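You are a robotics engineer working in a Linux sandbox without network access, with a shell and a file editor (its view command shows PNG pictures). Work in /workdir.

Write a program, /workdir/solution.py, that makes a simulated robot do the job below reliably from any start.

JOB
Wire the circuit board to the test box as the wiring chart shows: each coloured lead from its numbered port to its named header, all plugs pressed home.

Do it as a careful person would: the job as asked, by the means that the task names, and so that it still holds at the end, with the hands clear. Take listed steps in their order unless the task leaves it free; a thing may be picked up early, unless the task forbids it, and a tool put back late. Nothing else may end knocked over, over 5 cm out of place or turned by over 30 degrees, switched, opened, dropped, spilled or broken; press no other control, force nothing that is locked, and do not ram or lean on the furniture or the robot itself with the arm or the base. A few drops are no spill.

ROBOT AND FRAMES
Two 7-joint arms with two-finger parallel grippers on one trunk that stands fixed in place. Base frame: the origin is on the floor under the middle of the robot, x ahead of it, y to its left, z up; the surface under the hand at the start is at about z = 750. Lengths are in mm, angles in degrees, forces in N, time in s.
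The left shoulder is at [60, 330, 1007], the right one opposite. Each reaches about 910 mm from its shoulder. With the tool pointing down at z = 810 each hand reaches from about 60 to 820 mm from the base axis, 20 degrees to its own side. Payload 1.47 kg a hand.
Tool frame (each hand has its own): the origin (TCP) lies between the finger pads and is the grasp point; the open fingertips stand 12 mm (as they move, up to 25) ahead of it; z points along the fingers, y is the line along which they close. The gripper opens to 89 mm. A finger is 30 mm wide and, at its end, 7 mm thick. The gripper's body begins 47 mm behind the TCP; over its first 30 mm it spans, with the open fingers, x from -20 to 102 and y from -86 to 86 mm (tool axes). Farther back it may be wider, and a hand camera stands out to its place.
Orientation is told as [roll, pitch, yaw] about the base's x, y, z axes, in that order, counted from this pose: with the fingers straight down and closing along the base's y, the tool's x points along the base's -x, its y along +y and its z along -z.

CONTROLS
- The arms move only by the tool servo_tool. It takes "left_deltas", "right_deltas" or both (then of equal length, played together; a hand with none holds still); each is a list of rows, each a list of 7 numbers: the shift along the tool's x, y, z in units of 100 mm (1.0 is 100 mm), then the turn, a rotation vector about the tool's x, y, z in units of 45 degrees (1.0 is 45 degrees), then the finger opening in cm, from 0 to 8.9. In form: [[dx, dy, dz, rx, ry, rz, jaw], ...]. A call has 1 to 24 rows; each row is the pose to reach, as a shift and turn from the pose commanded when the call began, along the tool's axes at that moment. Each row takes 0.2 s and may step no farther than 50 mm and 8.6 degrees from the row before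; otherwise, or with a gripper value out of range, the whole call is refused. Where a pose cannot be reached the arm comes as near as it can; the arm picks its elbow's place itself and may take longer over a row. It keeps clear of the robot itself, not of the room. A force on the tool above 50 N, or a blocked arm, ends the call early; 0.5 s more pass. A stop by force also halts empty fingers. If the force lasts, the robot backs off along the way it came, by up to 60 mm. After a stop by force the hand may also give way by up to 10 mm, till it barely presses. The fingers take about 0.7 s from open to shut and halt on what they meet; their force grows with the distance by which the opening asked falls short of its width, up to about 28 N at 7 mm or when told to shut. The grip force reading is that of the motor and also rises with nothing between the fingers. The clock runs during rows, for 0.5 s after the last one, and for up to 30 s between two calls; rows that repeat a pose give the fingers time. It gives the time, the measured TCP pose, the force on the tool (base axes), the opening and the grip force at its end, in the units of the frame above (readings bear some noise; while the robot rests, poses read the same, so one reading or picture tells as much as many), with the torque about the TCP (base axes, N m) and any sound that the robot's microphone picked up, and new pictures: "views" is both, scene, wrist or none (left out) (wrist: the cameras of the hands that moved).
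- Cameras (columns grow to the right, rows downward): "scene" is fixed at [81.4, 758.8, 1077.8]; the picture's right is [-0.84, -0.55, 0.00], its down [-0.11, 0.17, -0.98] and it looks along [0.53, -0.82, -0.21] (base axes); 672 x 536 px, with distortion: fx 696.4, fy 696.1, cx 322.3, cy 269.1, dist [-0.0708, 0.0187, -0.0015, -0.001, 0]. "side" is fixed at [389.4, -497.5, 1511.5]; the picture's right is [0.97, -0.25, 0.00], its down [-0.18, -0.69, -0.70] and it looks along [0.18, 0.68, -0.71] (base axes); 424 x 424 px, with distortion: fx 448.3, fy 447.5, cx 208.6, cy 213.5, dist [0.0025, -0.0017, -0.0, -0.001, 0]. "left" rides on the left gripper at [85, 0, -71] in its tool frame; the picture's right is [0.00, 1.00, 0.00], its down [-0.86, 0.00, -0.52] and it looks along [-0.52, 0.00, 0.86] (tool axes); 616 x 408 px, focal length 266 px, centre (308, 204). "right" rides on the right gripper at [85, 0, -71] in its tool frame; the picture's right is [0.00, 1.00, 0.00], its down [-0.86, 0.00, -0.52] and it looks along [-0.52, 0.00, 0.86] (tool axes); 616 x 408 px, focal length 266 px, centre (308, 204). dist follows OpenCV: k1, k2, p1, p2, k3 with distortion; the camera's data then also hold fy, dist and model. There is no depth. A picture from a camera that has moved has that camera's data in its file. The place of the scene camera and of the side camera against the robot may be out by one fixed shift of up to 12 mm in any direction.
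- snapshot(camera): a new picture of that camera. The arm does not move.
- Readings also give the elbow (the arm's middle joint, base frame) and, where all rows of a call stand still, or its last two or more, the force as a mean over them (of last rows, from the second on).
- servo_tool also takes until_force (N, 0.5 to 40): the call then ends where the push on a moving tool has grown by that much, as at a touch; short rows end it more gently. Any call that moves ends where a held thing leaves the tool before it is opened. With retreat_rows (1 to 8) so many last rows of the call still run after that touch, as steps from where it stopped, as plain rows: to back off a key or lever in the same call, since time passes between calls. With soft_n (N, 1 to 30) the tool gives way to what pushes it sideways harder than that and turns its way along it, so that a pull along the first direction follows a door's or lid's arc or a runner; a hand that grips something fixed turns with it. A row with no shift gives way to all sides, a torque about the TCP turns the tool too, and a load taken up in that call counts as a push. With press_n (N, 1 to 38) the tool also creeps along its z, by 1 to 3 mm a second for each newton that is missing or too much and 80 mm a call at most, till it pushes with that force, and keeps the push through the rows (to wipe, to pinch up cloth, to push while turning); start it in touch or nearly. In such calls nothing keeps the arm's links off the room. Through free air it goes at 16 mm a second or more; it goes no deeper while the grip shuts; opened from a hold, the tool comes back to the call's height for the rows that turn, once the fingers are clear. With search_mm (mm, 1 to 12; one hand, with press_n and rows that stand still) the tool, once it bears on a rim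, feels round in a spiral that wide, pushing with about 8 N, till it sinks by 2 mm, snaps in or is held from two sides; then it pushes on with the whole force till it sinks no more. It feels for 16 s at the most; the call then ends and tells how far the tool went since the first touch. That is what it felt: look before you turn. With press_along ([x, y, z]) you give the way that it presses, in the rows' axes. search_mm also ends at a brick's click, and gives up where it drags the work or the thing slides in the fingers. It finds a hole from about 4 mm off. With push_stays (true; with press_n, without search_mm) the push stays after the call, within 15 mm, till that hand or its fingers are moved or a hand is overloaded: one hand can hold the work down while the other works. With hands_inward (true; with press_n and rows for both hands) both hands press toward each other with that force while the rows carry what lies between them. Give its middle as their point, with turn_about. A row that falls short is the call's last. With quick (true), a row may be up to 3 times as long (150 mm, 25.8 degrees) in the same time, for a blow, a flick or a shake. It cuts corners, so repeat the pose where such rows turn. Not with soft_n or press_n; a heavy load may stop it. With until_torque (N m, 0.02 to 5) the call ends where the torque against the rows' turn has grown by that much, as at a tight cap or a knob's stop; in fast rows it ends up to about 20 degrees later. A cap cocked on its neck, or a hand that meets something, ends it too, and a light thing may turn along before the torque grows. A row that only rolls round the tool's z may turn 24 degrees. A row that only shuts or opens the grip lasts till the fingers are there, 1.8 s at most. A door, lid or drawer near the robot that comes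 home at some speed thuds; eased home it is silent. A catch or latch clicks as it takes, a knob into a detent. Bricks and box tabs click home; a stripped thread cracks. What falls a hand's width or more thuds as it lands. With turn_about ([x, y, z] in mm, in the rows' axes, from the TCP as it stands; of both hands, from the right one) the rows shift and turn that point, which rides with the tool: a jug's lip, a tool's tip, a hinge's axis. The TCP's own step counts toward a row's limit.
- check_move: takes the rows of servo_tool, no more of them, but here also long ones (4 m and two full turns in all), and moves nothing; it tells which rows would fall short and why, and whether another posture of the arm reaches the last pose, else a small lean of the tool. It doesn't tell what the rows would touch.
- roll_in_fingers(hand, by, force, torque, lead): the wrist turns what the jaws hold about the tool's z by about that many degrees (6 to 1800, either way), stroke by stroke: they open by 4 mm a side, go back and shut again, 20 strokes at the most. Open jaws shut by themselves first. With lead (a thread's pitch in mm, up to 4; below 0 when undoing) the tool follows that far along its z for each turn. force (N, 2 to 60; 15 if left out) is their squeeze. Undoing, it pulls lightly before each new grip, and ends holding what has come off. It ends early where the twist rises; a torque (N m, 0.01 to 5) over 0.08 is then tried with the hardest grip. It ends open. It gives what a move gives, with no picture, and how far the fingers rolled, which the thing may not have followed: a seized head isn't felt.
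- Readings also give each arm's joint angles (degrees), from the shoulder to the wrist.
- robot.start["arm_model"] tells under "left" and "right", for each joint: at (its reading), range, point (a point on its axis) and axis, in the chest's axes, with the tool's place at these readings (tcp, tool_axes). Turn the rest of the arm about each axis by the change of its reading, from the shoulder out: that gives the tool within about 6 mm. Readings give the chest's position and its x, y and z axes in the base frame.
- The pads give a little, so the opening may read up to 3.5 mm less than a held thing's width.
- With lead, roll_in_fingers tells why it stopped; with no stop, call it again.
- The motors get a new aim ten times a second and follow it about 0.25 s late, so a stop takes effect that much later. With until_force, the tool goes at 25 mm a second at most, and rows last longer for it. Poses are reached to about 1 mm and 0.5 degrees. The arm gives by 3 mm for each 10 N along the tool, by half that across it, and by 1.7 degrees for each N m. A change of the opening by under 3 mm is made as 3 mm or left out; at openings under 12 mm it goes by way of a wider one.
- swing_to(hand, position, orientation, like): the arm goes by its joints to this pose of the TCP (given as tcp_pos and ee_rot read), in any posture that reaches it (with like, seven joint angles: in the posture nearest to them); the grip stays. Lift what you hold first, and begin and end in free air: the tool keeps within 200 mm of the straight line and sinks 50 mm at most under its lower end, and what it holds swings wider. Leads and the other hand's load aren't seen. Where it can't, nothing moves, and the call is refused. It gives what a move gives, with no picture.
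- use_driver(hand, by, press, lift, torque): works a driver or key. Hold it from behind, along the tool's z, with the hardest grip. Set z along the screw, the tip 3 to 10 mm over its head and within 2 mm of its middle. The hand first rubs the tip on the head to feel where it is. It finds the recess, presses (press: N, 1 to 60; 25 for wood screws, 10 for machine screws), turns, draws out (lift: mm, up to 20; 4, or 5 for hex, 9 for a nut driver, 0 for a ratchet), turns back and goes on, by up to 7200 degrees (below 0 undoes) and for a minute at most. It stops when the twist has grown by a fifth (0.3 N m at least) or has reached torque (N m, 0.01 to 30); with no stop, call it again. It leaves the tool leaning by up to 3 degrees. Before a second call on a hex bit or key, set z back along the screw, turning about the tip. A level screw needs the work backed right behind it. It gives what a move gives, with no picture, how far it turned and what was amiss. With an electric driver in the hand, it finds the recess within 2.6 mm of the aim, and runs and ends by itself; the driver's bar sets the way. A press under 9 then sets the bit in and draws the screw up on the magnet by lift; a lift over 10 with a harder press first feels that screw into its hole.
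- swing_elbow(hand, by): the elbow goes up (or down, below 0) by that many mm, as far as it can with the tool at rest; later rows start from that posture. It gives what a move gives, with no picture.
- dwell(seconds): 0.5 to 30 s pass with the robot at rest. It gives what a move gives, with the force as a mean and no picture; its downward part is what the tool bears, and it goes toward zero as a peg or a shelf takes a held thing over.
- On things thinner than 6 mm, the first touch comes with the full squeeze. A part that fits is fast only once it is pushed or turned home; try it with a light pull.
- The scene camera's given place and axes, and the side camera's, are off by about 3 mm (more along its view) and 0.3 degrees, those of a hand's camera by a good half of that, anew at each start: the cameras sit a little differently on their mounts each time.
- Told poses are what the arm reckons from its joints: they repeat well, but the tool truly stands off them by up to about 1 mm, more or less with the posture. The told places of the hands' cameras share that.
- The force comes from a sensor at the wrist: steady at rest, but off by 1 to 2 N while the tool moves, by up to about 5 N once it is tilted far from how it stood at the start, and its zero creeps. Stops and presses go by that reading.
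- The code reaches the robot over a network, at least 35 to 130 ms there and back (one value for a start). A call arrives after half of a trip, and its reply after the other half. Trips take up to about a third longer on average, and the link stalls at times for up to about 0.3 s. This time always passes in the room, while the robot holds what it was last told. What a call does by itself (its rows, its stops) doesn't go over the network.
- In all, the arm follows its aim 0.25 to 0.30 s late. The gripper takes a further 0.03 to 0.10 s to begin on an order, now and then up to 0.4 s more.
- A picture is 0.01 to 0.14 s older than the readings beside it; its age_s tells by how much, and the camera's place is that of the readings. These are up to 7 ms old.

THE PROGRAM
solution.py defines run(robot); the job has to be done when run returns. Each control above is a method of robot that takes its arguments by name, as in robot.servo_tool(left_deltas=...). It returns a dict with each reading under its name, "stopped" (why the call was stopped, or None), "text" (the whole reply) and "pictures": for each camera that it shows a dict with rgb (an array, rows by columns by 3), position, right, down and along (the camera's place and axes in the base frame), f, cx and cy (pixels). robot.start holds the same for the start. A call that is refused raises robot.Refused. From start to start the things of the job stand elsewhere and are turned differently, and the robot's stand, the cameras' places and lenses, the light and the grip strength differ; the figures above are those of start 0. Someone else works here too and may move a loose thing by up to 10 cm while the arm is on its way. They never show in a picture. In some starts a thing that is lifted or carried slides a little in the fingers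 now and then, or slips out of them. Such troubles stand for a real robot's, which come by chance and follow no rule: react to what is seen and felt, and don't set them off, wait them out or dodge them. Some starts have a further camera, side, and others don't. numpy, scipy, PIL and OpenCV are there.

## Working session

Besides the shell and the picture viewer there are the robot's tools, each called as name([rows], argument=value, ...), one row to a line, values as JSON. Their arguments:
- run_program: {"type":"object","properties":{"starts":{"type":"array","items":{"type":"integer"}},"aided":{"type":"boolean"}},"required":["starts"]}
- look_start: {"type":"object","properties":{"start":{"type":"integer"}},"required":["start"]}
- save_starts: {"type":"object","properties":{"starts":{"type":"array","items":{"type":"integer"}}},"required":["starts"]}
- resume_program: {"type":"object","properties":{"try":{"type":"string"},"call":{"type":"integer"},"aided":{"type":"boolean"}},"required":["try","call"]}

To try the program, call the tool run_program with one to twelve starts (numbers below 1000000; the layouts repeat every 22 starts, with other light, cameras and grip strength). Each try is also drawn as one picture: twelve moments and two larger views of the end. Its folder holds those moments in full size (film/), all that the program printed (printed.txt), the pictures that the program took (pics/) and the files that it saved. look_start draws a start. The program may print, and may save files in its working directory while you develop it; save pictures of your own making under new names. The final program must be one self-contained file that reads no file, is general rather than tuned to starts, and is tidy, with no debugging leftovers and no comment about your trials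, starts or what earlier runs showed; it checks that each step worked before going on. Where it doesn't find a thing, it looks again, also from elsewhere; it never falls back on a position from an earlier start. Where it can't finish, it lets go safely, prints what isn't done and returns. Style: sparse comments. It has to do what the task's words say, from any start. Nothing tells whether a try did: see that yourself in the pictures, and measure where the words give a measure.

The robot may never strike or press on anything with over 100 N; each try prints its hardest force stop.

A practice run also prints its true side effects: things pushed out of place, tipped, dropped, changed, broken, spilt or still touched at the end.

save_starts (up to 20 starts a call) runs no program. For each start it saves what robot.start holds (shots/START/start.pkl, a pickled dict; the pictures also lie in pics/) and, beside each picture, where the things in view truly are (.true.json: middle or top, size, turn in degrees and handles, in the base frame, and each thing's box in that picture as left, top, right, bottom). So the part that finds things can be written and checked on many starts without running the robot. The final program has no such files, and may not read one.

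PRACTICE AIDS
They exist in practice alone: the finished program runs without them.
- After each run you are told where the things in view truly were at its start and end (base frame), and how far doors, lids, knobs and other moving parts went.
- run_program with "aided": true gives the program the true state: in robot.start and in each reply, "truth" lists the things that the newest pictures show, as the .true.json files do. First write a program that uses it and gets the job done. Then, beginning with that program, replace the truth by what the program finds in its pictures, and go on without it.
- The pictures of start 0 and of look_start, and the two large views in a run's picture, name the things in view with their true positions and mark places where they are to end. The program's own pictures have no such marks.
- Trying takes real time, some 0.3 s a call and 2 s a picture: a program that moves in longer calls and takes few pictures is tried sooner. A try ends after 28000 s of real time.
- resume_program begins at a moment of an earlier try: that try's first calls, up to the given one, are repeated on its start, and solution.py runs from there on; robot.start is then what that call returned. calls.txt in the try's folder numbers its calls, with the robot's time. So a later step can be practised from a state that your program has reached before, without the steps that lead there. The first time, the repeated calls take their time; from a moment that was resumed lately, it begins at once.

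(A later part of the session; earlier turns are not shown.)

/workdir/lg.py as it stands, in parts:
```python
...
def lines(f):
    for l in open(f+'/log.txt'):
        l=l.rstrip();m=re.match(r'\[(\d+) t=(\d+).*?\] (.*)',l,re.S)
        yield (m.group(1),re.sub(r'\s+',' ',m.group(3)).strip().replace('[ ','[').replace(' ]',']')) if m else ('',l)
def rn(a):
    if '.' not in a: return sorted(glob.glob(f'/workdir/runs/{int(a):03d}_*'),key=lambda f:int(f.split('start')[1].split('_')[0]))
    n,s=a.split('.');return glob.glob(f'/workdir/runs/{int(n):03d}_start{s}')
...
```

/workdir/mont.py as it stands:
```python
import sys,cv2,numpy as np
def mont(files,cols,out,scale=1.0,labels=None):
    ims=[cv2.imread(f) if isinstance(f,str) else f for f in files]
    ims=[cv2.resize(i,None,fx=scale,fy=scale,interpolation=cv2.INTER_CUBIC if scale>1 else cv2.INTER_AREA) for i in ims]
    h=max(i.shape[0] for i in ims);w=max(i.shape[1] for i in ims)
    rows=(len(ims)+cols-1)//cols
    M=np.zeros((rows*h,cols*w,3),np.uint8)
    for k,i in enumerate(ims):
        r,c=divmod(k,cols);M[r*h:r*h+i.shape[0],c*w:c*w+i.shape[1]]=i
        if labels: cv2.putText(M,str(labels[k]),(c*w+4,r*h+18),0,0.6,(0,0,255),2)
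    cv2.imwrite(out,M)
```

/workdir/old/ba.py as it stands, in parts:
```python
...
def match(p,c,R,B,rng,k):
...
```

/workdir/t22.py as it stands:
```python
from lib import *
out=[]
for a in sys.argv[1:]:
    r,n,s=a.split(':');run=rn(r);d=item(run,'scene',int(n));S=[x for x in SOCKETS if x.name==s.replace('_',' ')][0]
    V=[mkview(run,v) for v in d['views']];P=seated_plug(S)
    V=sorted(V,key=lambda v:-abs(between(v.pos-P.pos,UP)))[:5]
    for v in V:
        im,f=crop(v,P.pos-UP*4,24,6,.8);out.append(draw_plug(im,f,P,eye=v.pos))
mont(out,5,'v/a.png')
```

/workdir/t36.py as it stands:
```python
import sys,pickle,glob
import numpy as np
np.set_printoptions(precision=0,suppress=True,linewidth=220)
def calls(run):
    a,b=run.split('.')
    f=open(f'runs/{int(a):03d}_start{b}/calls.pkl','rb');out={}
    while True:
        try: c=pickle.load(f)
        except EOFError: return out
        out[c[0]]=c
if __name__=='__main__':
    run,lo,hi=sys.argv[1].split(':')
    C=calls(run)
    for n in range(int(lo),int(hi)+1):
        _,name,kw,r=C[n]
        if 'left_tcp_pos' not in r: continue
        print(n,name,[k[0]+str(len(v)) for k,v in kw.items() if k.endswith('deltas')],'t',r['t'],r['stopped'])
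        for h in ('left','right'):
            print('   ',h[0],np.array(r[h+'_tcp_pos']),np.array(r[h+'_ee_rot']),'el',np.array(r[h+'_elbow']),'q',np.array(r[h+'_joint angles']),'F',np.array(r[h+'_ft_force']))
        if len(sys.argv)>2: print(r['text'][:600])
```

```bash
cd /workdir && export OMP_NUM_THREADS=1 OPENBLAS_NUM_THREADS=1; python lg.py 23.95 -r1520:1605 -a -g'SERIAL|firm|down|let go' -w160; python lg.py 23 -g'THUD' ; python lg.py 23.100 -r925:945 -a -w180; python lg.py 23.103 -r630:655 -a -w180;  python lg.py 23.103 -r1310:1330 -a -w180; python t22.py 23.95:1601:SERIAL 23.95:1573:SERIAL 23.95:1601:port_3
```

```text
== 023_start95
1520 let go None [-0.1 0. -0.4] [144.7 -22.1 231.4] [-1.7 0.6 -1.7]
1527 seated? SERIAL [-0.4 -0.4 1.6] 0.58 0.72
1527 proud {'POWER': [3.9, 3.5], 'port 2': [1.4, 0.7], 'port 3': [0.6, 2.2], 'USB': [1.7, 1.3], 'SERIAL': [2.1, 2.3], 'port 4': [1.2], 'port 5': [2.0, 2.0]}
1530 down None [-0.3 -0.2 0.6] [-0.1 -1. 2.1]
1532 firm [0.9 -0.9 6.3] [1.2 0.6 -0.7] 5.6 False
1533 firm [1. -0.3 5.8] [1.3 0.7 5.3] 5.6 False
1534 firm [1.9 -1.2 2.8] [1.9 -1.5 8.2] 6.5 False
1535 firm [2. -3.5 0.2] [1.4 -3.7 14.9] 6.8 False
1536 firm [2.3 -3.8 0.1] [-0.1 -0.3 20.3] 6.8 False
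1540 let go None [0.4 -0. -0.5] [58.9 -47.8 212.] [-0.1 2.1 -2.8]
1546 seated? SERIAL [-0.3 -0.2 1.7] 1.53 0.67
1546 proud {'port 2': [0.7, 1.9], 'port 3': [2.2, 2.2], 'USB': [1.3, 1.5], 'SERIAL': [2.3, 2.3], 'port 4': [1.2, 1.1], 'port 5': [2.0, 1.8]}
1549 down None [-0.2 -0.8 0.2] [0.3 0.3 1.]
1551 firm [0.6 -0.4 5.5] [-0.1 0.5 0.2] 9.2 False
1552 firm [0.4 -0.8 3.4] [0.5 0.2 4.4] 9.2 False
1553 firm [0.5 -0.4 1.3] [-0.4 0.4 10.7] 7.7 False
1554 firm [1.4 -0.3 1.2] [-1.1 1.6 18.1] 7.7 False
1555 firm [1.3 0.1 1.1] [-0.6 1.3 19.4] 7.7 False
1556 firm [1.4 0.6 0.9] [-1. 1. 20.8] 7.7 False
1557 firm [1.2 0.4 0.9] [-0.8 1.1 19.5] 7.7 False
1558 firm [1. 0.6 0.9] [-0.5 0.5 20.4] 7.7 False
1564 let go None [-0.1 -0.1 0.1] [144.5 2.3 246.2] [-0.5 -0. -0.4]
1573 seated? SERIAL [-0.5 -0.1 1.7] 1.66 0.7
1573 proud {'port 1': [0.4, 1.1], 'port 2': [1.9, 1.0], 'port 3': [2.2], 'USB': [1.5, 1.4], 'SERIAL': [2.3, 2.4], 'port 4': [1.1, 1.3], 'port 5': [1.8, 1.8], 'port 6
1573 STEP 59 2.9 l FIRM SERIAL tilt18 []
1576 down None [-0.2 0. -0.5] [0. 0.6 1.]
1578 firm [0.3 -0.6 2.] [0.3 -0.6 0.] 8.3 False
1579 firm [-1.4 1. -2.4] [0. 0.3 -0.2] 17.7 False
1580 firm [-0.4 0.7 -4.] [0.5 3.7 14.6] 12.1 False
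1581 firm [0.2 1.3 -6.6] [-0.4 -0.9 15.] 12.1 False
1586 let go None [0.2 0.2 -0.2] [-57.1 30.4 210.4] [-0.6 1.1 2.6]
1592 seated? SERIAL [-0.7 0.3 1.1] 3.22 0.71
1592 proud {'port 1': [1.1, 0.3], 'POWER': [0.7, 1.3], 'port 3': [2.2, 2.7], 'USB': [1.4, 1.5], 'SERIAL': [2.3], 'port 4': [1.3, 1.0], 'port 5': [1.8, 1.8], 'port 6'
1601 seated? SERIAL [-0.9 0.4 1.5] 1.78 0.7
1601 proud {'FAN': [0.5, 1.1], 'POWER': [1.3, 0.5], 'port 3': [2.7, 2.2], 'USB': [1.5, 1.3], 'SERIAL': [2.3, 2.8], 'port 4': [1.0, 1.2], 'port 5': [1.8, 1.7], 'port 
== 023_start92
== 023_start93
== 023_start94
== 023_start95
== 023_start96
== 023_start97
== 023_start98
== 023_start99
== 023_start100
937 HEARD: THUD
== 023_start101
== 023_start102
== 023_start103
639 HEARD: THUD
651 HEARD: THUD
1322 HEARD: THUD
== 023_start100
925 took 12.0 [12.] [-0.2 1.3 0.1] None
927 let go None [-0. -0.1 0.1] [101.4 -277.6 230.9] [0.1 -0.6 -0.2]
928 go None r [-0.4 -0.3 -1.5] [-24. 17. 12. 79. -3. 84. -13.]
928 way direct {'direct': 10.9, 'pass': inf, 'pass twice': inf, 'shift': 11.8}
928 seat left port 6 tool [[0.0, -0.77, 0.64], [0.0, -0.64, -0.77]]
929 carry None [0.1 -0.8 0.3] [-0.6 0.9 0.1] 12.0 [15. 64. 16. 46. 27. 58. -82.]
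930 go None r [-0.6 -0.5 -1.] [-25. 16. 31. 124. 96. 33. -42.] l [0.1 0.4 -0.3] [15. 64. 16. 46. 27. 58. -82.]
930 held [0.9 0.8] 0.0 fit 0.85 358.12 [0.9 0.2 0.6] [-0. 3. 0.2]
930 area [102.5] angle [37.] cost inf
931 go None r [-0.2 0.1 -0.7] [-26. 17. 13. 79. -4. 84. -12.]
931 SETBACK the plug was not seated
931 lay down [-46.8 -261.2 45.6]
933 carry None [0.7 -0.2 -0.3] [-0.1 2.2 -0.2] 12.0 [62. 52. -20. 72. 36. 44. 129.]
934 carry None [-0.9 -0.2 -0.] [0. 1.9 0.] 12.0 [62. 54. -18. 73. 37. 42. 128.]
936 let go None [0.1 -0.6 -1.] [-53.1 -225.4 179.8] [0.5 0.1 -0.8]
937 HEARD: THUD
937 go None l [-1.6 -0.2 -0.2] [46. 4. -25. 122. 7. 35. 17.] r [0.1 -0.4 1.4] [-3. 7. 28. 118. -4. 36. 29.]
938 go None l [0. 1. -1.3] [15. -32. 14. 168. -70. 6. 101.] r [-0.4 0.1 -1.1] [-3. -35. 52. 169. -1. -1. 58.]
939 go None l [0.2 -0.8 0.4] [65. -34. -59. 149. -28. 24. 32.] r [0. 0.5 0.1] [41. -20. -26. 149. 15. 19. 6.]
940 go None l [0.8 0.7 1.] [162. -45. -126. 68. -30. 76. 30.] r [0.9 -1.1 -0.6] [32. 40. -25. 63. 24. 76. 8.]
940 shares [0.8 0.8 0.9 0.9 0.8 0.8 0.8 0.8]
941 go None l [0.2 -1.1 -1.1] [118. -26. -122. 79. -22. 87. -6.]
941 untwist left [117.5 -25.7 -122.4 78.8 -21.5 86.8 -6.5]
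942 seated? FAN [1. -1.5 0.9] 7.08 0.84
942 seated? port 1 [-0.2 -0.1 -0.6] 2.87 0.79
942 seated? port 2 [-0.8 0.2 -0.1] 3.17 0.86
942 seated? POWER [0.2 0. -0.] 1.79 0.79
942 seated? USB [-0.1 -0.1 0.1] 0.95 0.88
942 seated? port 3 [-0. 0.1 -0.1] 0.55 0.84
942 seated? SERIAL [-0.1 0.1 -0.1] 1.22 0.75
942 seated? port 4 [0. -0.2 -0.1] 1.24 0.76
942 seated? CPU [-0.1 0.2 -0.2] 0.68 0.81
942 seated? port 5 [-0.1 -0.5 -0.3] 1.33 0.9
942 seated? PANEL [-0.3 0.3 0.8] 1.56 0.87
942 survey [2, 2, 2, 2, 2, 2] 11 []
942 STEP 24 7.2 l orange [-52.8 -218.8 7.6] pass w16 o29 a75 r12 f-20 ang90 tilt13 roll0 [7.2 10.4 13.4 14.7 14.7 14.9 18.8]
943 go None l [0. -0.4 -0.7] [29. 41. 28. 88. -25. 44. -77.] r [-0.2 0.4 1.5] [14. 20. -37. 79. 12. 85. -22.]
943 near 0.81 fit 0.74 0.94 [0.3 0.1 0.2] [-0.1 0.2 -1.2]
945 down None [-0.1 -0.6 -1.7] [-1.2 1.5 0.7]
== 023_start103
631 down None [-0.7 0.6 0.2] [-0.2 -0.3 0.2]
632 cord 3.7 [-0.2 -0. 0.5]
633 carry None [-0.4 -0.4 -0.4] [-0.6 -0.1 -0.5] 3.7 [15. 43. 20. 74. -15. 67. -56.]
633 lay down [67.3 223.4 38.4]
634 carry STOP the force on the tool changed by [-4.5 -99.9 27.] [-2.2 -1.9 -1.1] 3.7 [19. 32. 8. 89. -13. 57. -9.]
635 carry STOP the force on the tool changed by [-5.8 -107.8 41.9] [-2.4 -2.3 -1.7] 3.7 [23. 32. 6. 88. -13. 58. 5.]
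638 HEARD: POP
638 let go None [-0.4 -0.1 -0.7] [53.6 140.6 219.9] [-0.1 0.5 0.7]
639 HEARD: THUD
639 go None l [0.4 -0. -0.2] [29. 5. 4. 125. -19. 28. 49.] r [0.3 0.5 0.2] [15. -8. 1. 140. -4. 22. 20.]
640 go None l [-1.1 0.1 -0.2] [20. -24. 12. 164. -40. 2. 78.] r [-0. -0.6 0.2] [21. -39. -11. 170. 12. 17. 4.]
641 go None l [0.1 -0.5 0.4] [56. 25. -50. 100. 50. 55. -13.] r [0.1 0.5 0.5] [32. 19. -40. 103. 44. 59. -25.]
642 go None l [0.5 0.5 0.2] [48. 49. -48. 55. 36. 90. 10.] r [-0.3 -1. -0.3] [35. 42. -38. 66. 27. 76. -0.]
642 shares [0.8 0.8 0.8 0.9 0.7 0.7 0.7 0.8]
642 seated? FAN [-0.1 -0.6 0.] 1.66 0.48
642 seated? POWER [-1. 0.2 0.1] 1.5 0.91
642 seated? USB [-0.3 -0.2 0.3] 0.99 0.82
642 seated? SERIAL [-0.2 -0.5 0.1] 6.42 -0.86
642 seated? PANEL [0.7 1.4 2.2] 7.24 0.92
642 survey [2, 2, 2, 2, 2, 2] 4 ['CPU', 'SERIAL']
642 STEP 11 1.8 l white [-18.8 76.6 34.5] direct w16 o29 a129 r-47 f7 ang10 tilt10 roll0 [1.8 4.8 5.5 6.1 6.7 6.7 6.9 6.9]
643 go None l [1.4 -1.1 -0.1] [65. 48. -50. 77. 36. 82. 21.] r [-1.5 0.6 -0.5] [14. 24. -52. 79. 19. 87. -37.]
643 near 0.67 fit 0.58 0.75 [0.1 0.1 -0.] [-0.3 0.3 0.1]
645 down None [0.3 -0.9 -0.2] [-0.9 -0.5 -0.2]
647 stage 1.7 0.1 [-1.1 -0.3 -0.5]
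648 shut 16.1 [16.] [128.2] [-1.1 0.1 -0.5] None
649 carry None [-0.4 -0.4 0.5] [-0.7 -0.3 -0.9] 16.1 [68. 48. -49. 83. 38. 76. 19.]
649 spread left [59.2 155.5 395.] [0.4 0. -0.9]
650 carry None [-0.7 0.1 -0.5] [0.2 -1. -0.5] 16.1 [88. 32. -84. 82. 29. 68. 68.]
651 HEARD: THUD
651 carry None [0.3 -0.3 0.4] [0.1 -0.6 0.] 16.1 [117. 29. -114. 104. 27. 64. 59.]
652 carry None [-0.3 1.1 -0.4] [0.2 -0.5 0.] 16.1 [118. 30. -110. 119. 31. 49. 56.]
653 carry None [-0.2 0.5 -0.7] [0.5 -0.6 0.3] 16.1 [112. 37. -82. 125. 40. 33. 68.]
653 way direct {'direct': 1.0, 'pass': inf, 'pass twice': inf, 'shift': 9.5}
653 seat left SERIAL tool [[0.98, 0.0, 0.17], [0.17, 0.0, -0.98]]
654 carry None [-0.1 0. 0.4] [-0.2 -0.4 0.1] 16.1 [90. 34. -54. 112. 31. 43. 21.]
655 go None r [1. -0.1 -2.2] [28. 18. -34. 127. 74. 77. -52.] l [-0.2 -0. 0.2] [90. 34. -54. 112. 31. 43. 21.]
655 held [0.7 0.7] 0.1 fit 0.37 93.29 [-7.5 0.9 0.7] [0.1 -13.7 0.1]
655 area [145.] angle [23.7] cost 2.05
== 023_start103
1310 stage 1.9 0.1 [-1.6 0.3 1.4]
1311 took 16.1 [16.] [-1.1 0.3 1.5] None
1313 let go None [0.1 -0. -0.1] [50.8 -164.7 247.3] [0. -0.5 -0.]
1314 go None r [-0.6 -0.1 -0.3] [-41. 17. 19. 80. -6. 84. -22.]
1314 way direct {'direct': 5.9, 'pass': inf, 'pass twice': 7.7, 'shift': 10.6}
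1314 seat left port 3 tool [[0.94, 0.0, 0.34], [0.34, 0.0, -0.94]]
1315 carry None [0. 0.5 -0.1] [0.2 -0.9 -0.2] 16.1 [44. 58. -21. 54. 8. 54. 31.]
1316 go None r [0.5 0.2 -0.1] [-38. 35. 43. 105. 56. 42. -26.] l [-0. -0.1 0.2] [44. 58. -21. 54. 8. 54. 31.]
1316 held [0.6 0.5] 0.1 fit 0.72 260.55 [1.9 -0.1 -1.] [-0.1 3.7 0.1]
1316 area [106.8] angle [16.3] cost inf
1317 go None r [-0.1 -0.8 -0.6] [-41. 17. 20. 80. -5. 84. -22.]
1317 SETBACK the plug was not seated
1317 lay down [-26.4 233.5 47.]
1318 carry None [-1.3 -0.8 -1.3] [-0.1 -0.8 -1.6] 16.1 [40. 30. -18. 101. -3. 66. -34.]
1319 carry None [-0.1 -0.9 -0.1] [-0. -1.1 -1.6] 16.1 [40. 33. -17. 101. -3. 63. -34.]
1321 let go None [-0.4 0.1 -0.3] [-7.7 202.6 181.3] [0.4 0. -0.3]
1322 HEARD: THUD
1322 go None l [-0.1 -0.5 1.] [54. 5. -21. 125. -16. 27. 47.] r [-0.4 0.5 -1.] [-28. -10. 44. 140. 13. 22. 8.]
1323 go None l [-0.7 0.3 -0.7] [42. -23. -12. 159. -68. 9. 99.] r [0.8 -0.3 0.8] [-5. -39. 20. 166. 52. 26. -23.]
1324 go None l [0.8 -0.3 0.5] [141. -32. -118. 103. -13. 42. 26.] r [0.2 -0.8 0.2] [-15. 15. 13. 105. 26. 52. -15.]
1325 go None l [-0.2 -0.1 -1.] [175. -56. -114. 56. -46. 93. 44.] r [-0.9 0.8 0.5] [7. 37. 8. 67. -4. 72. 15.]
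1325 shares [0.8 0.8 0.8 0.8 0.7 0.6 0.7 0.8]
1326 go None l [0.5 -0.8 0.9] [119. -41. -98. 76. -41. 96. 14.]
1326 untwist left [119.3 -41.4 -97.5 75.8 -41.2 96.1 14.3]
1327 seated? FAN [-0. -0.2 0.2] 2.47 0.56
1327 seated? port 1 [0.2 -0. -0.4] 1.1 0.8
1327 seated? POWER [-0.3 0.8 0.] 0.66 0.76
1327 seated? port 2 [-0.2 0.2 -0.2] 3.07 0.77
1327 seated? USB [-0.4 -0.2 -0.1] 1.61 0.82
1327 seated? SERIAL [-0.7 0.8 -0.5] 2.35 0.8
1327 seated? port 4 [0.6 -0.3 0.1] 1.47 0.74
1327 seated? CPU [-1.6 -3.7 2.4] 14.3 0.76
1327 seated? port 5 [0.1 -0.4 -0.1] 2.22 0.87
1327 seated? PANEL [0. 0.4 0.9] 5.93 0.85
1327 survey [2, 2, 2, 2, 2, 2] 10 []
1327 STEP 27 9.5 r green [-18.7 191.7 18.6] direct w16 o24 a116 r-55 f10 ang20 tilt19 roll0 [9.5 10.6 10.6 11.9 15.2 15.8 21.1]
1329 go None r [-0.1 -0.3 -0.1] [7. 31. 38. 108. -25. 30. -104.] l [0.5 -0.8 -0.5] [-9. 17. -2. 79. 0. 84. -10.]
1329 near 0.61 fit 0.63 0.81 [0.2 -0.1 0.1] [-0.6 -1.1 0.9]
```

View /workdir/v/a.png

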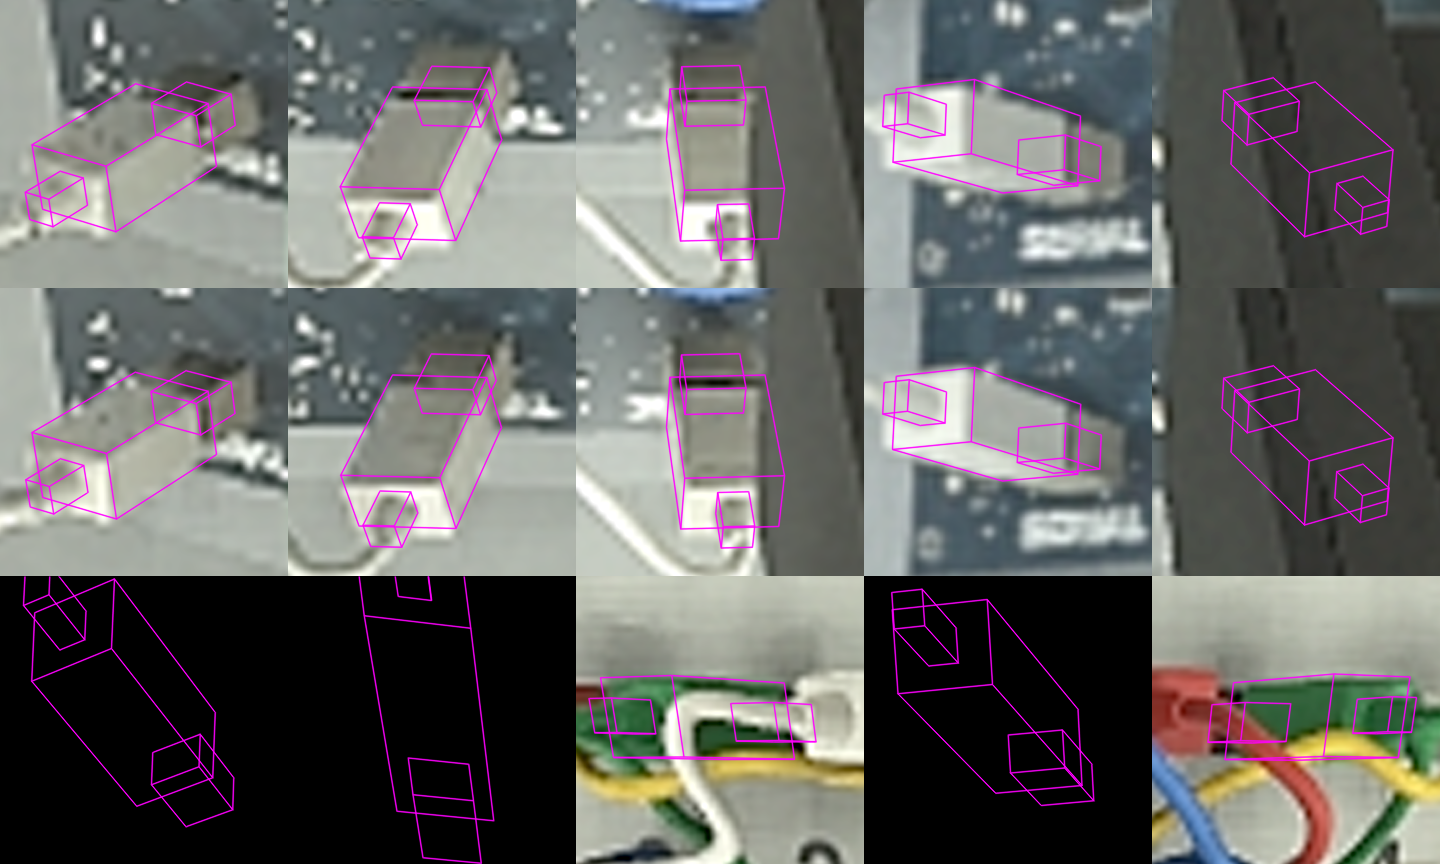

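```bash
cd /workdir && export OMP_NUM_THREADS=1 OPENBLAS_NUM_THREADS=1; cat > t62.py <<'E'
import lg,re,sys,numpy as np
for b in sys.argv[1:]:
  for run in lg.rn(b):
    L=[(int(n),l) for n,l in lg.lines(run) if n]
    for i,(n,l) in enumerate(L):
        if 'FIRM' in l:
            name=l.split('FIRM ')[1].split()[0].replace('port','port ')
            j=i+1
            while j<len(L) and not L[j][1].startswith('STEP'): j+=1
            rows=[re.match(r'firm \[(.*)\] \[(.*)\] (\S+)',m) for _,m in L[i:j] if m.startswith('firm')]
            tr=' '.join(f'{float(m[1].split()[2]):.1f}@{float(m[2].split()[2]):.0f}/{float(m[3]):.0f}' for m in rows[:1]+rows[-2:])
            s=lambda part:[m[len(name)+9:] for _,m in part if m.startswith('seated? '+name+' ')]
            ev=[m for _,m in L[i:j] if m.startswith(('HEARD','SETB'))]
            print(run[-11:].replace('start','').split('_',1)[-1] if 0 else run.split('/')[-1].replace('_start','.'),n,name,l.split()[-2],s(L[:i])[-1:],'->',s(L[i:j]),tr,ev or '')
E
python t62.py 21 23 | cut -c1-200; python t36.py 23.95:1576:1582; python - <<'E'
from lib import *
C={x[0]:x for x in calls(rn('23.95'))}
for n in range(1576,1583): print(n,C[n][2],C[n][3]['left_gripper_width'],C[n][3]['left_gripper_force'])
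E
```

```text
021.81 946 PANEL tilt18 ['[0.1 1.3 0.7] 6.91 0.93'] -> ['[-0.1 -0.5 -0.5] 3.77 0.86'] 1.4@3/8 0.4@17/8 0.3@19/8 
021.81 964 SERIAL tilt18 ['[0.4 -4. 2.9] 14.74 0.75'] -> ['[-0.6 -0.1 -0.4] 2.2 0.79'] 3.5@0/8 -1.3@17/8 -1.4@21/9 
021.82 786 CPU tilt18 ['[-0.2 2.5 1.2] 8.54 0.76'] -> ['[-0.4 0.1 0.1] 3.79 0.87'] 3.3@2/8 -1.2@21/9 -0.9@19/9 
021.82 805 port 3 tilt18 ['[-1.2 -2.8 1.6] 10.41 0.67'] -> ['[-0.1 0. -0.4] 1.25 0.62'] 2.9@1/8 -0.4@19/2 -0.9@19/2 
021.82 827 PANEL tilt18 ['[0.8 0.8 1.] 5.9 0.88'] -> ['[-0.4 -0.1 0.1] 2.55 0.9'] 2.3@0/8 0.3@20/8 0.3@20/8 
021.82 851 USB tilt18 ['[1.1 -3.5 2.2] 17.22 0.83'] -> ['[-0.7 -3.1 1.] 13.93 0.83'] 3.3@0/8 0.5@22/8 0.3@20/9 
021.82 875 USB tilt0 ['[-0.7 -3.1 1.] 13.93 0.83'] -> ['[-0.8 -1.1 0.6] 5.34 0.81'] 2.9@-0/11 2.3@19/6 2.2@21/6 
021.83 1316 USB tilt18 ['[1.5 0.6 2.3] 8.17 0.84'] -> ['[0.7 0.1 0.6] 2.83 0.84'] 2.4@0/8 -0.0@12/8 -0.2@19/8 
021.83 1333 POWER tilt0 ['[-0.4 0.9 0.7] 3.21 0.93'] -> ['[-0.4 0.1 -0.1] 0.87 0.91'] 7.2@2/8 3.9@20/9 3.9@20/9 
021.83 1358 FAN tilt18 ['[1.9 -0.7 2.] 4.67 0.78'] -> ['[1.3 -0.3 0.3] 4.66 0.76'] 1.7@1/8 -0.4@10/8 -0.7@20/8 
021.84 590 FAN tilt18 ['[0.2 -0. 1.7] 5.67 0.81'] -> ['[0.6 0.4 -0.2] 1.83 -0.9'] 6.7@1/6 0.1@5/6 -0.4@20/6 ['HEARD: POP']
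021.84 682 port 5 tilt18 ['[-1.1 0.3 0.7] 5.0 0.89'] -> ['[-0.2 -0.1 -0.2] 0.69 0.94'] 1.0@3/8 -0.1@16/8 -0.2@18/8 
021.85 1194 USB tilt18 ['[0.9 0. 1.8] 3.26 0.82'] -> ['[-0.6 -0.6 0.5] 0.94 0.79'] 3.4@0/8 0.4@18/8 0.5@20/8 
021.85 1218 FAN tilt0 ['[-0. -0.1 0.6] 3.69 0.29'] -> ['[-0.1 1.2 -0.4] 3.03 0.37'] 5.9@1/8 2.2@20/8 2.2@20/8 
021.85 1242 PANEL tilt18 ['[0.7 -0.1 0.6] 4.11 0.92'] -> ['[-0.1 0.6 0.3] 2.16 0.91'] 2.0@1/9 0.7@21/9 0.7@19/9 
021.86 700 PANEL tilt18 ['[1.8 0.8 1.4] 6.04 0.86'] -> ['[0.2 -0.6 -0.] 3.28 0.8'] 3.6@1/8 -0.1@19/8 -0.1@20/8 
021.86 721 port 5 tilt33 ['[1.8 0.8 0.8] 4.96 0.76'] -> ['[0.2 -0.5 -0.4] 1.14 0.9'] 2.8@0/8 1.3@20/9 0.9@20/9 
021.86 745 FAN tilt18 ['[-0.5 -0.6 0.1] 0.34 0.39'] -> ['[-0.5 0.6 -0.8] 1.38 0.45'] 4.8@0/9 0.5@10/9 0.2@20/9 
021.88 740 port 1 tilt18 ['[0.3 1.1 2.1] 5.02 0.63'] -> ['[1.3 0.5 -0.1] 4.93 0.54'] 3.6@1/8 1.2@20/8 1.2@19/8 
021.89 1058 port 3 tilt18 ['[-0.4 1. 0.8] 2.66 0.64'] -> ['[-0.3 0.3 -0.2] 1.76 0.64'] 1.7@0/8 0.3@16/8 0.2@19/8 
021.89 1078 PANEL tilt18 ['[2.3 0.4 1.7] 8.2 0.9'] -> ['[3.3 -0.9 1.2] 15.26 0.89'] 1.9@1/8 0.2@13/8 0.1@20/7 
021.89 1097 PANEL tilt18 ['[3.3 -0.9 1.2] 15.26 0.89'] -> ['[2.5 -1.1 1.6] 10.16 0.85'] 2.3@1/8 0.7@20/7 0.6@21/7 
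021.89 1119 PANEL tilt18 ['[2.5 -1.1 1.6] 10.16 0.85'] -> ['[0.1 -1.1 0.1] 3.95 0.9'] 3.1@0/8 -0.3@20/9 -0.3@19/9 
021.89 1141 port 4 tilt18 ['[-1.3 0.9 0.8] 6.66 0.56'] -> ['[0.3 -0.3 -0.1] 0.53 0.68'] 6.9@-1/7 0.9@19/6 0.7@20/6 
023.92 753 FAN tilt18 ['[-0.3 -0.4 1.] 4.54 0.35'] -> ['[-0.2 -0.1 -0.4] 0.54 0.39'] 4.0@0/8 0.6@20/9 0.6@20/9 
023.92 787 CPU tilt18 ['[-1.8 -0.1 0.1] 4.82 0.93'] -> ['[-0.2 -0. -0.5] 0.77 0.89'] 1.9@3/8 0.5@20/8 0.5@20/8 
023.92 813 port 5 tilt18 ['[-1. -0.7 -0.4] 3.89 0.79'] -> ['[-0.5 -0.6 -0.] 1.96 0.64'] 1.5@1/9 0.6@20/9 0.6@20/9 
023.94 630 USB tilt0 ['[-0.2 -2.1 0.9] 9.29 0.82'] -> ['[-0.7 -0.8 0.1] 2.62 0.8'] 2.9@0/8 0.5@14/8 0.2@19/8 
023.94 650 FAN tilt0 ['[-0.2 -0. 0.1] 1.94 0.38'] -> ['[-0.2 0.3 0.1] 2.74 0.42'] 3.9@-0/9 2.4@21/7 2.3@19/7 
023.95 1527 POWER tilt0 ['[-0.4 0.5 2.7] 1.45 0.91'] -> ['[-0.5 0.3 0.1] 1.48 0.9'] 6.3@-1/6 0.2@15/7 0.1@20/7 
023.95 1546 port 3 tilt18 ['[0.2 0.8 -0.7] 3.98 0.44'] -> ['[-0.1 -1.1 0.1] 7.97 0.45'] 5.5@0/9 0.9@20/8 0.9@20/8 
023.95 1573 SERIAL tilt18 ['[-0.5 -0.1 1.7] 1.66 0.7'] -> ['[-0.7 0.3 1.1] 3.22 0.71'] 2.0@0/8 -4.0@15/12 -6.6@15/12 
023.96 910 POWER tilt18 ['[-0.8 -3.4 1.6] 15.25 0.84'] -> ['[-0.3 -0.4 0.4] 2.02 0.83'] 5.9@0/8 0.3@17/8 0.2@18/8 
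023.96 929 port 2 tilt18 ['[-0.9 1.2 0.3] 4.53 0.81'] -> ['[-0.3 0.9 -0.5] 1.19 0.86'] 1.4@2/9 0.3@16/5 0.1@20/5 
023.98 715 port 1 tilt18 ['[-0.2 0.3 0.9] 2.32 0.86'] -> ['[0.1 0.1 -0.5] 1.73 0.84'] 1.9@2/8 0.3@18/8 0.2@19/8 
023.98 736 FAN tilt18 ['[0.5 -0.2 1.] 4.04 0.83'] -> ['[-0.3 0. 0.5] 1.25 0.81'] 2.2@0/6 0.7@20/6 0.5@20/6 
023.99 648 port 4 tilt18 ['[-0.9 0.6 0.3] 4.85 0.78'] -> ['[-0.6 -0.1 0.1] 2.1 0.75'] 0.9@2/8 -0.1@17/8 -0.2@20/8 
023.100 980 FAN tilt0 ['[1.4 -1.3 1.5] 5.73 0.86'] -> ['[0.2 0.1 0.1] 0.53 0.83'] 0.7@0/8 -0.9@21/8 -0.9@19/8 
023.100 1008 PANEL tilt18 ['[0.7 0.6 0.8] 2.87 0.84'] -> ['[0.1 0.2 0.5] 1.62 0.86'] 0.4@2/8 -0.7@12/8 -0.9@20/8 
023.101 639 PANEL tilt18 ['[0.5 1.3 1.1] 6.43 0.73'] -> ['[0.6 0.7 1.9] 2.71 0.8'] 8.1@-1/8 4.6@20/7 4.6@19/7 
023.101 664 FAN tilt18 ['[-0.4 0.8 0.1] 3.34 0.35'] -> ['[-0.5 0.7 0.4] 0.71 0.26'] 0.3@1/8 -0.3@19/8 -0.4@20/8 
023.101 684 PANEL tilt18 ['[0.7 1. 1.3] 4.25 0.81'] -> ['[-0.2 -0. 1.] 0.44 0.82'] 1.6@1/9 0.2@21/7 0.2@19/7 
023.101 704 USB tilt0 ['[0.1 -2.6 1.6] 10.57 0.84'] -> ['[-0.9 -0.5 0.4] 1.31 0.76'] 2.8@0/8 -0.3@18/8 -0.3@21/8 
023.102 777 FAN tilt18 ['[-0.1 0.3 0.4] 2.93 0.31'] -> ['[-0.3 0.9 0.2] 1.2 0.73'] 1.5@-0/8 0.3@19/8 0.3@21/8 
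023.102 799 port 1 tilt18 ['[-1.6 0.7 2.] 5.83 0.82'] -> ['[0.1 0.6 -0.4] 2.16 0.81'] 7.8@0/8 0.8@19/8 0.7@21/8 
023.103 1490 PANEL tilt0 ['[0.6 0.3 1.2] 5.48 0.92'] -> ['[0.2 0. 0.1] 1.21 0.92'] 2.2@0/8 0.3@21/8 0.2@20/8 
1576 servo_tool ['l1'] t 5584.9 None
    l [372. 416. 831.] [ -0. -18. 135.] el [  79.  330. 1304.] q [-11.  -6.   4. 148. -18.  51. -40.] F [-0.  0.  1.]
    r [ 620. -330. 1066.] [  -0.    0. -180.] el [ 194. -330. 1273.] q [-0. 17.  0. 79.  0. 84. -0.] F [ 1.  0. -1.]
1577 servo_tool ['l4'] t 5586.4 None
    l [372. 416. 832.] [ -0. -18. 135.] el [  80.  330. 1304.] q [-11.  -6.   4. 148. -18.  51. -39.] F [-0.  0.  0.]
    r [ 620. -330. 1066.] [  -0.    0. -180.] el [ 194. -330. 1273.] q [-0. 17.  0. 79.  0. 84. -0.] F [ 1.  0. -1.]
1578 servo_tool ['l5'] t 5587.9 stopped in row 5 (left hand): the force on the tool changed by as much as was asked; the commanded pose now lies on the row's line, as far along as the tool got
    l [372. 416. 828.] [  0. -18. 135.] el [  84.  331. 1304.] q [-11.  -6.   4. 148. -18.  51. -39.] F [0. 0. 1.]
    r [ 620. -330. 1066.] [  -0.    0. -180.] el [ 194. -330. 1273.] q [-0. 17.  0. 79.  0. 84. -0.] F [ 1.  0. -1.]
1579 servo_tool ['l2'] t 5590.1 None
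    l [370. 416. 824.] [  0. -18. 135.] el [  85.  332. 1304.] q [-11.  -5.   4. 148. -18.  50. -39.] F [-1.  1.  1.]
    r [ 620. -330. 1066.] [  -0.    0. -180.] el [ 194. -330. 1273.] q [-0. 17.  0. 79.  0. 84. -0.] F [ 0.  0. -0.]
1580 servo_tool ['l3'] t 5591.3 None
    l [371. 416. 822.] [ -1. -18. 135.] el [  85.  332. 1304.] q [-11.  -5.   4. 149. -19.  49. -38.] F [-3.  3. 16.]
    r [ 620. -330. 1066.] [  -0.    0. -180.] el [ 194. -330. 1273.] q [-0. 17.  0. 79.  0. 84. -0.] F [ 1.  0. -1.]
1581 servo_tool ['l2'] t 5593.0 None
    l [371. 417. 820.] [  0. -18. 135.] el [  89.  333. 1303.] q [-11.  -5.   3. 148. -18.  49. -39.] F [ 0. -0. 16.]
    r [ 620. -330. 1066.] [  -0.    0. -180.] el [ 194. -330. 1273.] q [-0. 17.  0. 79.  0. 84. -0.] F [ 1.  0. -1.]
1582 servo_tool ['l3'] t 5594.2 None
    l [371. 417. 820.] [ -0. -18. 135.] el [  88.  332. 1303.] q [-11.  -5.   4. 148. -19.  49. -39.] F [2. 0. 5.]
    r [ 620. -330. 1066.] [  -0.    0. -180.] el [ 194. -330. 1273.] q [-0. 17.  0. 79.  0. 84. -0.] F [ 1.  0. -1.]
1576 {'left_deltas': [[-0.0057047521108561415, -0.003761884338264831, 0.40806319660440193, 0.007135502279931514, -0.000875853638471129, 0.001518092806694834, 2.2]], 'until_force': 4.0} 22.4 0.0
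1577 {'left_deltas': [[-0.0017383200193894519, -9.598968312545745e-06, -0.0053846842318547115, -0.008935415123798592, -0.005334371505214818, -0.006922563263927997, 0.8], [-0.0017383200193894519, -9.598968312545745e-06, -0.0053846842318547115, -0.008935415123798592, -0.005334371505214818, -0.006922563263927997, 0.8], [-0.0017383200193894519, -9.598968312545745e-06, -0.0053846842318547115, -0.008935415123798592, -0.005334371505214818, -0.006922563263927997, 0.8], [-0.0017383200193894519, -9.598968312545745e-06, -0.0053846842318547115, -0.008935415123798592, -0.005334371505214818, -0.006922563263927997, 0.8]]} 8.3 0.0
1578 {'left_deltas': [[0.003998666033486874, 2.6030139571632317e-05, 0.013073431700983447, -0.00035048679352876245, 0.0007146119610154301, 0.0003032883086617594, 0.8], [0.007997332066973749, 5.2060279143264635e-05, 0.026146863401966893, -0.0007008033649952388, 0.0014293074087173708, 0.0006065765580637716, 0.8], [0.011995998100460557, 7.809041871482585e-05, 0.03922029510295036, -0.0010509497044536588, 0.0021440863228334153, 0.000909864688946279, 0.8], [0.01599466413394743, 0.00010412055828645817, 0.05229372680393381, -0.001400925801958248, 0.0028589486830910707, 0.0012131526420495035, 0.8], [0.019993330167434306, 0.00013015069785809048, 0.06536715850491726, -0.0017507316475632233, 0.003573894469218008, 0.0015164403581136392, 0.8]], 'until_force': 3.0} 8.3 0.1
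1579 {'left_deltas': [[0.010348393943160245, 0.011812457710726072, 0.04464704345661144, 0.0020031140165194324, 0.0013508859103010737, -0.0005914755780032717, 0.8], [0.010348393943160245, 0.011812457710726072, 0.04464704345661144, 0.0020031140165194324, 0.0013508859103010737, -0.0005914755780032717, 0.8]], 'until_force': 18.024961059095553} 17.7 0.1
1580 {'left_deltas': [[0.005766613081403498, 0.010709753460809011, 0.04140076150099002, 0.003910979190263237, -0.001549028211031505, 0.00181325672140672, 0.8], [0.011533226162807064, 0.021419506921618023, 0.08280152300198003, 0.00781975236291909, -0.003103626164990721, 0.003626503546657128, 0.8], [0.011533226162807064, 0.021419506921618023, 0.08280152300198003, 0.00781975236291909, -0.003103626164990721, 0.003626503546657128, 0.8]], 'until_force': 24.202816622064795} 12.1 17.6
1581 {'left_deltas': [[-0.016449619929446848, 0.0016827324575951958, 0.040652366437245284, -0.015089349020145968, -0.005306958464876216, 0.0015536516765442272, 0.8], [-0.016449619929446848, 0.0016827324575951958, 0.040652366437245284, -0.015089349020145968, -0.005306958464876216, 0.0015536516765442272, 0.8]], 'until_force': 16.591661399070798} 12.1 15.3
1582 {'left_deltas': [[-0.0012560877164276593, -0.005709341267275027, -0.02689247405728125, 0.0009210837069899226, -0.001546027934685265, 0.002874218477800524, 0.8], [-0.0025121754328553854, -0.011418682534549984, -0.05378494811456248, 0.0018386773993135435, -0.003094135130405483, 0.005748434084642916, 0.8], [-0.0025121754328553854, -0.011418682534549984, -0.05378494811456248, 0.0018386773993135435, -0.003094135130405483, 0.005748434084642916, 0.8]], 'until_force': 19.053728513711906} 12.1 15.5
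```

```bash
cd /workdir && export OMP_NUM_THREADS=1 OPENBLAS_NUM_THREADS=1; cat > t63.py <<'E'
import lg,re,sys,numpy as np,collections
np.set_printoptions(precision=1,suppress=True,linewidth=200)
E=[]
for b in sys.argv[1:]:
  for run in lg.rn(b):
    H=collections.defaultdict(list);F=collections.Counter()
    for n,l in lg.lines(run):
        m=re.match(r'seated\? (.*) \[(.*)\] (\S+) (\S+)',l)
        if m: H[m[1]].append([*map(float,m[2].split()),float(m[3]),float(m[4])])
        if 'FIRM' in l: F[l.split('FIRM ')[1].split()[0].replace('port','port ')]+=1
    for k,v in H.items():
        v=np.array(v[-2:]);z=v[:,2]+0.5*k.startswith('port');rest=np.hypot(v[:,0],v[:,1])+v[:,3]/8
        d=lambda w:np.where(v[:,4]>0.45,w*z+rest,2.2).mean()
        E.append((d(1.7),d(1),z.mean(),F[k],run[-11:],k,v.tolist()))
print(len(E),np.histogram([e[0] for e in E],np.arange(-1,4,.25))[0])
for e in sorted(E,key=lambda e:-e[0])[:40]: print(np.round(e[:3],2).tolist(),*e[3:])
E
python t63.py 21 23
```

```text
288 [ 0  0  5 16 30 40 47 51 32 20 12 11 14  1  0  5  2  1  0]
[4.3, 3.64, 0.95] 1 021_start88 port 1 [[1.3, 0.5, -0.1, 4.93, 0.54], [1.2, 1.5, 1.0, 11.54, 0.73]]
[3.4, 2.49, 1.3] 1 023_start95 SERIAL [[-0.7, 0.3, 1.1, 3.22, 0.71], [-0.9, 0.4, 1.5, 1.78, 0.7]]
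[3.13, 2.15, 1.4] 0 021_start84 port 2 [[0.0, 0.6, 0.5, 2.66, 0.84], [-0.2, 0.2, 1.3, 2.34, 0.82]]
[3.1, 2.3, 1.15] 0 021_start83 port 6 [[-0.6, -0.6, 0.3, 3.74, 0.91], [-0.5, -0.4, 1.0, 2.67, 0.89]]
[2.99, 2.43, 0.8] 1 023_start95 port 3 [[0.1, -1.2, 0.4, 4.49, 0.57], [-0.1, -0.8, 0.2, 5.55, 0.49]]
[2.98, 2.59, 0.55] 2 021_start82 USB [[-0.8, -1.1, 0.6, 5.34, 0.81], [-0.9, -1.1, 0.5, 5.1, 0.81]]
[2.91, 2.24, 0.95] 0 021_start82 port 6 [[-0.3, -0.4, 0.3, 3.36, 0.83], [-1.0, 0.5, 0.6, 4.39, 0.84]]
[2.84, 2.49, 0.5] 1 021_start83 FAN [[1.3, -0.3, 0.3, 4.66, 0.76], [1.5, -0.5, 0.7, 3.82, 0.78]]
[2.79, 2.3, 0.7] 0 021_start86 port 6 [[-1.0, 0.5, 0.6, 5.35, 0.88], [-0.8, -0.1, -0.2, 4.78, 0.87]]
[2.44, 1.88, 0.8] 0 023_start97 POWER [[-0.1, 0.7, 0.7, 2.05, 0.92], [-0.3, 0.8, 0.9, 2.72, 0.92]]
[2.25, 1.93, 0.45] 0 021_start81 port 4 [[1.0, 0.1, -0.5, 3.88, 0.65], [1.1, -0.3, 0.4, 2.7, 0.68]]
[2.25, 1.83, 0.6] 0 021_start83 port 4 [[0.9, 0.2, -0.1, 2.36, 0.75], [1.0, 0.0, 0.3, 1.9, 0.64]]
[2.23, 1.74, 0.7] 0 023_start95 port 5 [[-0.8, -0.3, 0.2, 1.92, 0.91], [-0.6, -0.3, 0.2, 2.56, 0.83]]
[2.2, 2.2, -0.15] 1 021_start85 FAN [[-0.1, 0.8, 0.0, 1.61, 0.44], [-0.0, 1.2, -0.3, 2.77, 0.38]]
[2.2, 2.2, -0.75] 1 021_start86 FAN [[-0.5, 0.6, -0.8, 1.38, 0.45], [-0.7, 0.1, -0.7, 0.67, 0.4]]
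[2.2, 2.2, 0.2] 1 023_start92 FAN [[-0.4, -0.5, 0.4, 2.18, 0.42], [-0.2, -0.0, -0.0, 1.93, 0.43]]
[2.2, 2.2, 0.1] 1 023_start94 FAN [[-0.2, 0.3, 0.1, 2.74, 0.42], [-0.2, 0.1, 0.1, 1.02, 0.36]]
[2.2, 2.2, 0.3] 1 23_start101 FAN [[-0.4, 0.6, 0.3, 2.5, 0.34], [-0.1, 0.7, 0.3, 0.99, 0.35]]
[2.17, 1.85, 0.45] 0 023_start99 port 3 [[-0.8, 0.2, -0.1, 3.51, 0.67], [-1.0, 0.2, -0.0, 4.19, 0.72]]
[2.11, 1.8, 0.45] 1 23_start101 USB [[-0.9, -0.5, 0.4, 1.31, 0.76], [-0.8, 0.1, 0.5, 5.53, 0.8]]
[2.11, 1.73, 0.55] 0 23_start100 port 2 [[-0.7, 0.3, -0.1, 3.96, 0.82], [-0.6, 0.2, 0.2, 3.69, 0.8]]
[2.09, 1.39, 1.0] 0 023_start93 port 4 [[-0.2, -0.1, 0.2, 1.53, 0.76], [0.0, -0.2, 0.8, 1.33, 0.74]]
[2.03, 1.72, 0.45] 0 023_start98 USB [[-0.6, -0.9, 0.4, 2.72, 0.83], [0.2, -0.6, 0.5, 3.84, 0.83]]
[2.01, 1.73, 0.4] 0 021_start88 SERIAL [[-0.1, 0.6, 0.4, 4.98, 0.69], [0.1, 1.3, 0.4, 1.02, 0.78]]
[1.96, 1.43, 0.75] 0 023_start98 port 3 [[0.5, -0.3, 0.4, 1.07, 0.51], [0.2, -0.3, 0.1, 2.33, 0.69]]
[1.94, 1.59, 0.5] 0 021_start90 USB [[-0.5, 0.5, 0.8, 2.13, 0.76], [-1.1, 0.0, 0.2, 0.89, 0.64]]
[1.91, 1.39, 0.75] 0 23_start102 PANEL [[-0.1, -0.1, 0.7, 3.81, 0.87], [-0.0, 0.3, 0.8, 2.87, 0.86]]
[1.87, 1.52, 0.5] 0 021_start90 port 4 [[0.7, -0.0, 0.1, 1.37, 0.69], [1.0, -0.1, -0.1, 1.24, 0.56]]
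[1.86, 1.41, 0.65] 0 023_start96 FAN [[0.4, 0.4, 0.5, 2.78, 0.62], [0.3, 0.2, 0.8, 1.9, 0.59]]
[1.82, 1.51, 0.45] 0 023_start99 port 5 [[-0.4, -0.5, 0.2, 2.32, 0.87], [-0.5, -0.7, -0.3, 2.61, 0.92]]
[1.8, 1.48, 0.45] 0 021_start89 port 1 [[-0.3, -0.3, -0.3, 3.63, 0.73], [-0.5, -0.6, 0.2, 3.23, 0.78]]
[1.79, 1.44, 0.5] 1 021_start83 USB [[0.6, 0.2, 0.6, 3.47, 0.83], [0.2, 0.3, 0.4, 3.64, 0.81]]
[1.79, 1.37, 0.6] 0 021_start89 CPU [[-0.2, -0.2, 0.4, 2.74, 0.6], [-0.5, -0.6, 0.8, 1.08, 0.6]]
[1.77, 1.31, 0.65] 0 021_start84 port 4 [[-0.4, -0.2, 0.4, 1.66, 0.7], [-0.4, 0.1, -0.1, 2.1, 0.63]]
[1.77, 1.35, 0.6] 0 023_start95 USB [[-0.4, 0.4, 0.6, 1.76, 0.86], [-0.5, 0.2, 0.6, 1.39, 0.85]]
[1.74, 1.25, 0.7] 2 23_start101 PANEL [[-0.4, 0.2, 0.5, 0.67, 0.84], [-0.2, -0.3, 0.9, 1.72, 0.82]]
[1.7, 1.56, 0.2] 3 021_start89 PANEL [[-0.1, -1.0, 0.4, 1.49, 0.92], [0.0, -1.1, 0.0, 3.37, 0.9]]
[1.7, 1.28, 0.6] 0 021_start85 POWER [[-0.8, 0.1, 0.2, 1.09, 0.8], [-0.1, -0.1, 1.0, 2.14, 0.84]]
[1.68, 1.5, 0.25] 1 023_start94 USB [[-0.4, -0.8, 0.4, 2.14, 0.81], [-0.8, -0.7, 0.1, 2.23, 0.83]]
[1.61, 1.19, 0.6] 0 021_start80 FAN [[0.2, 0.3, 0.7, 2.29, 0.6], [0.2, 0.2, 0.5, 2.02, 0.63]]
```

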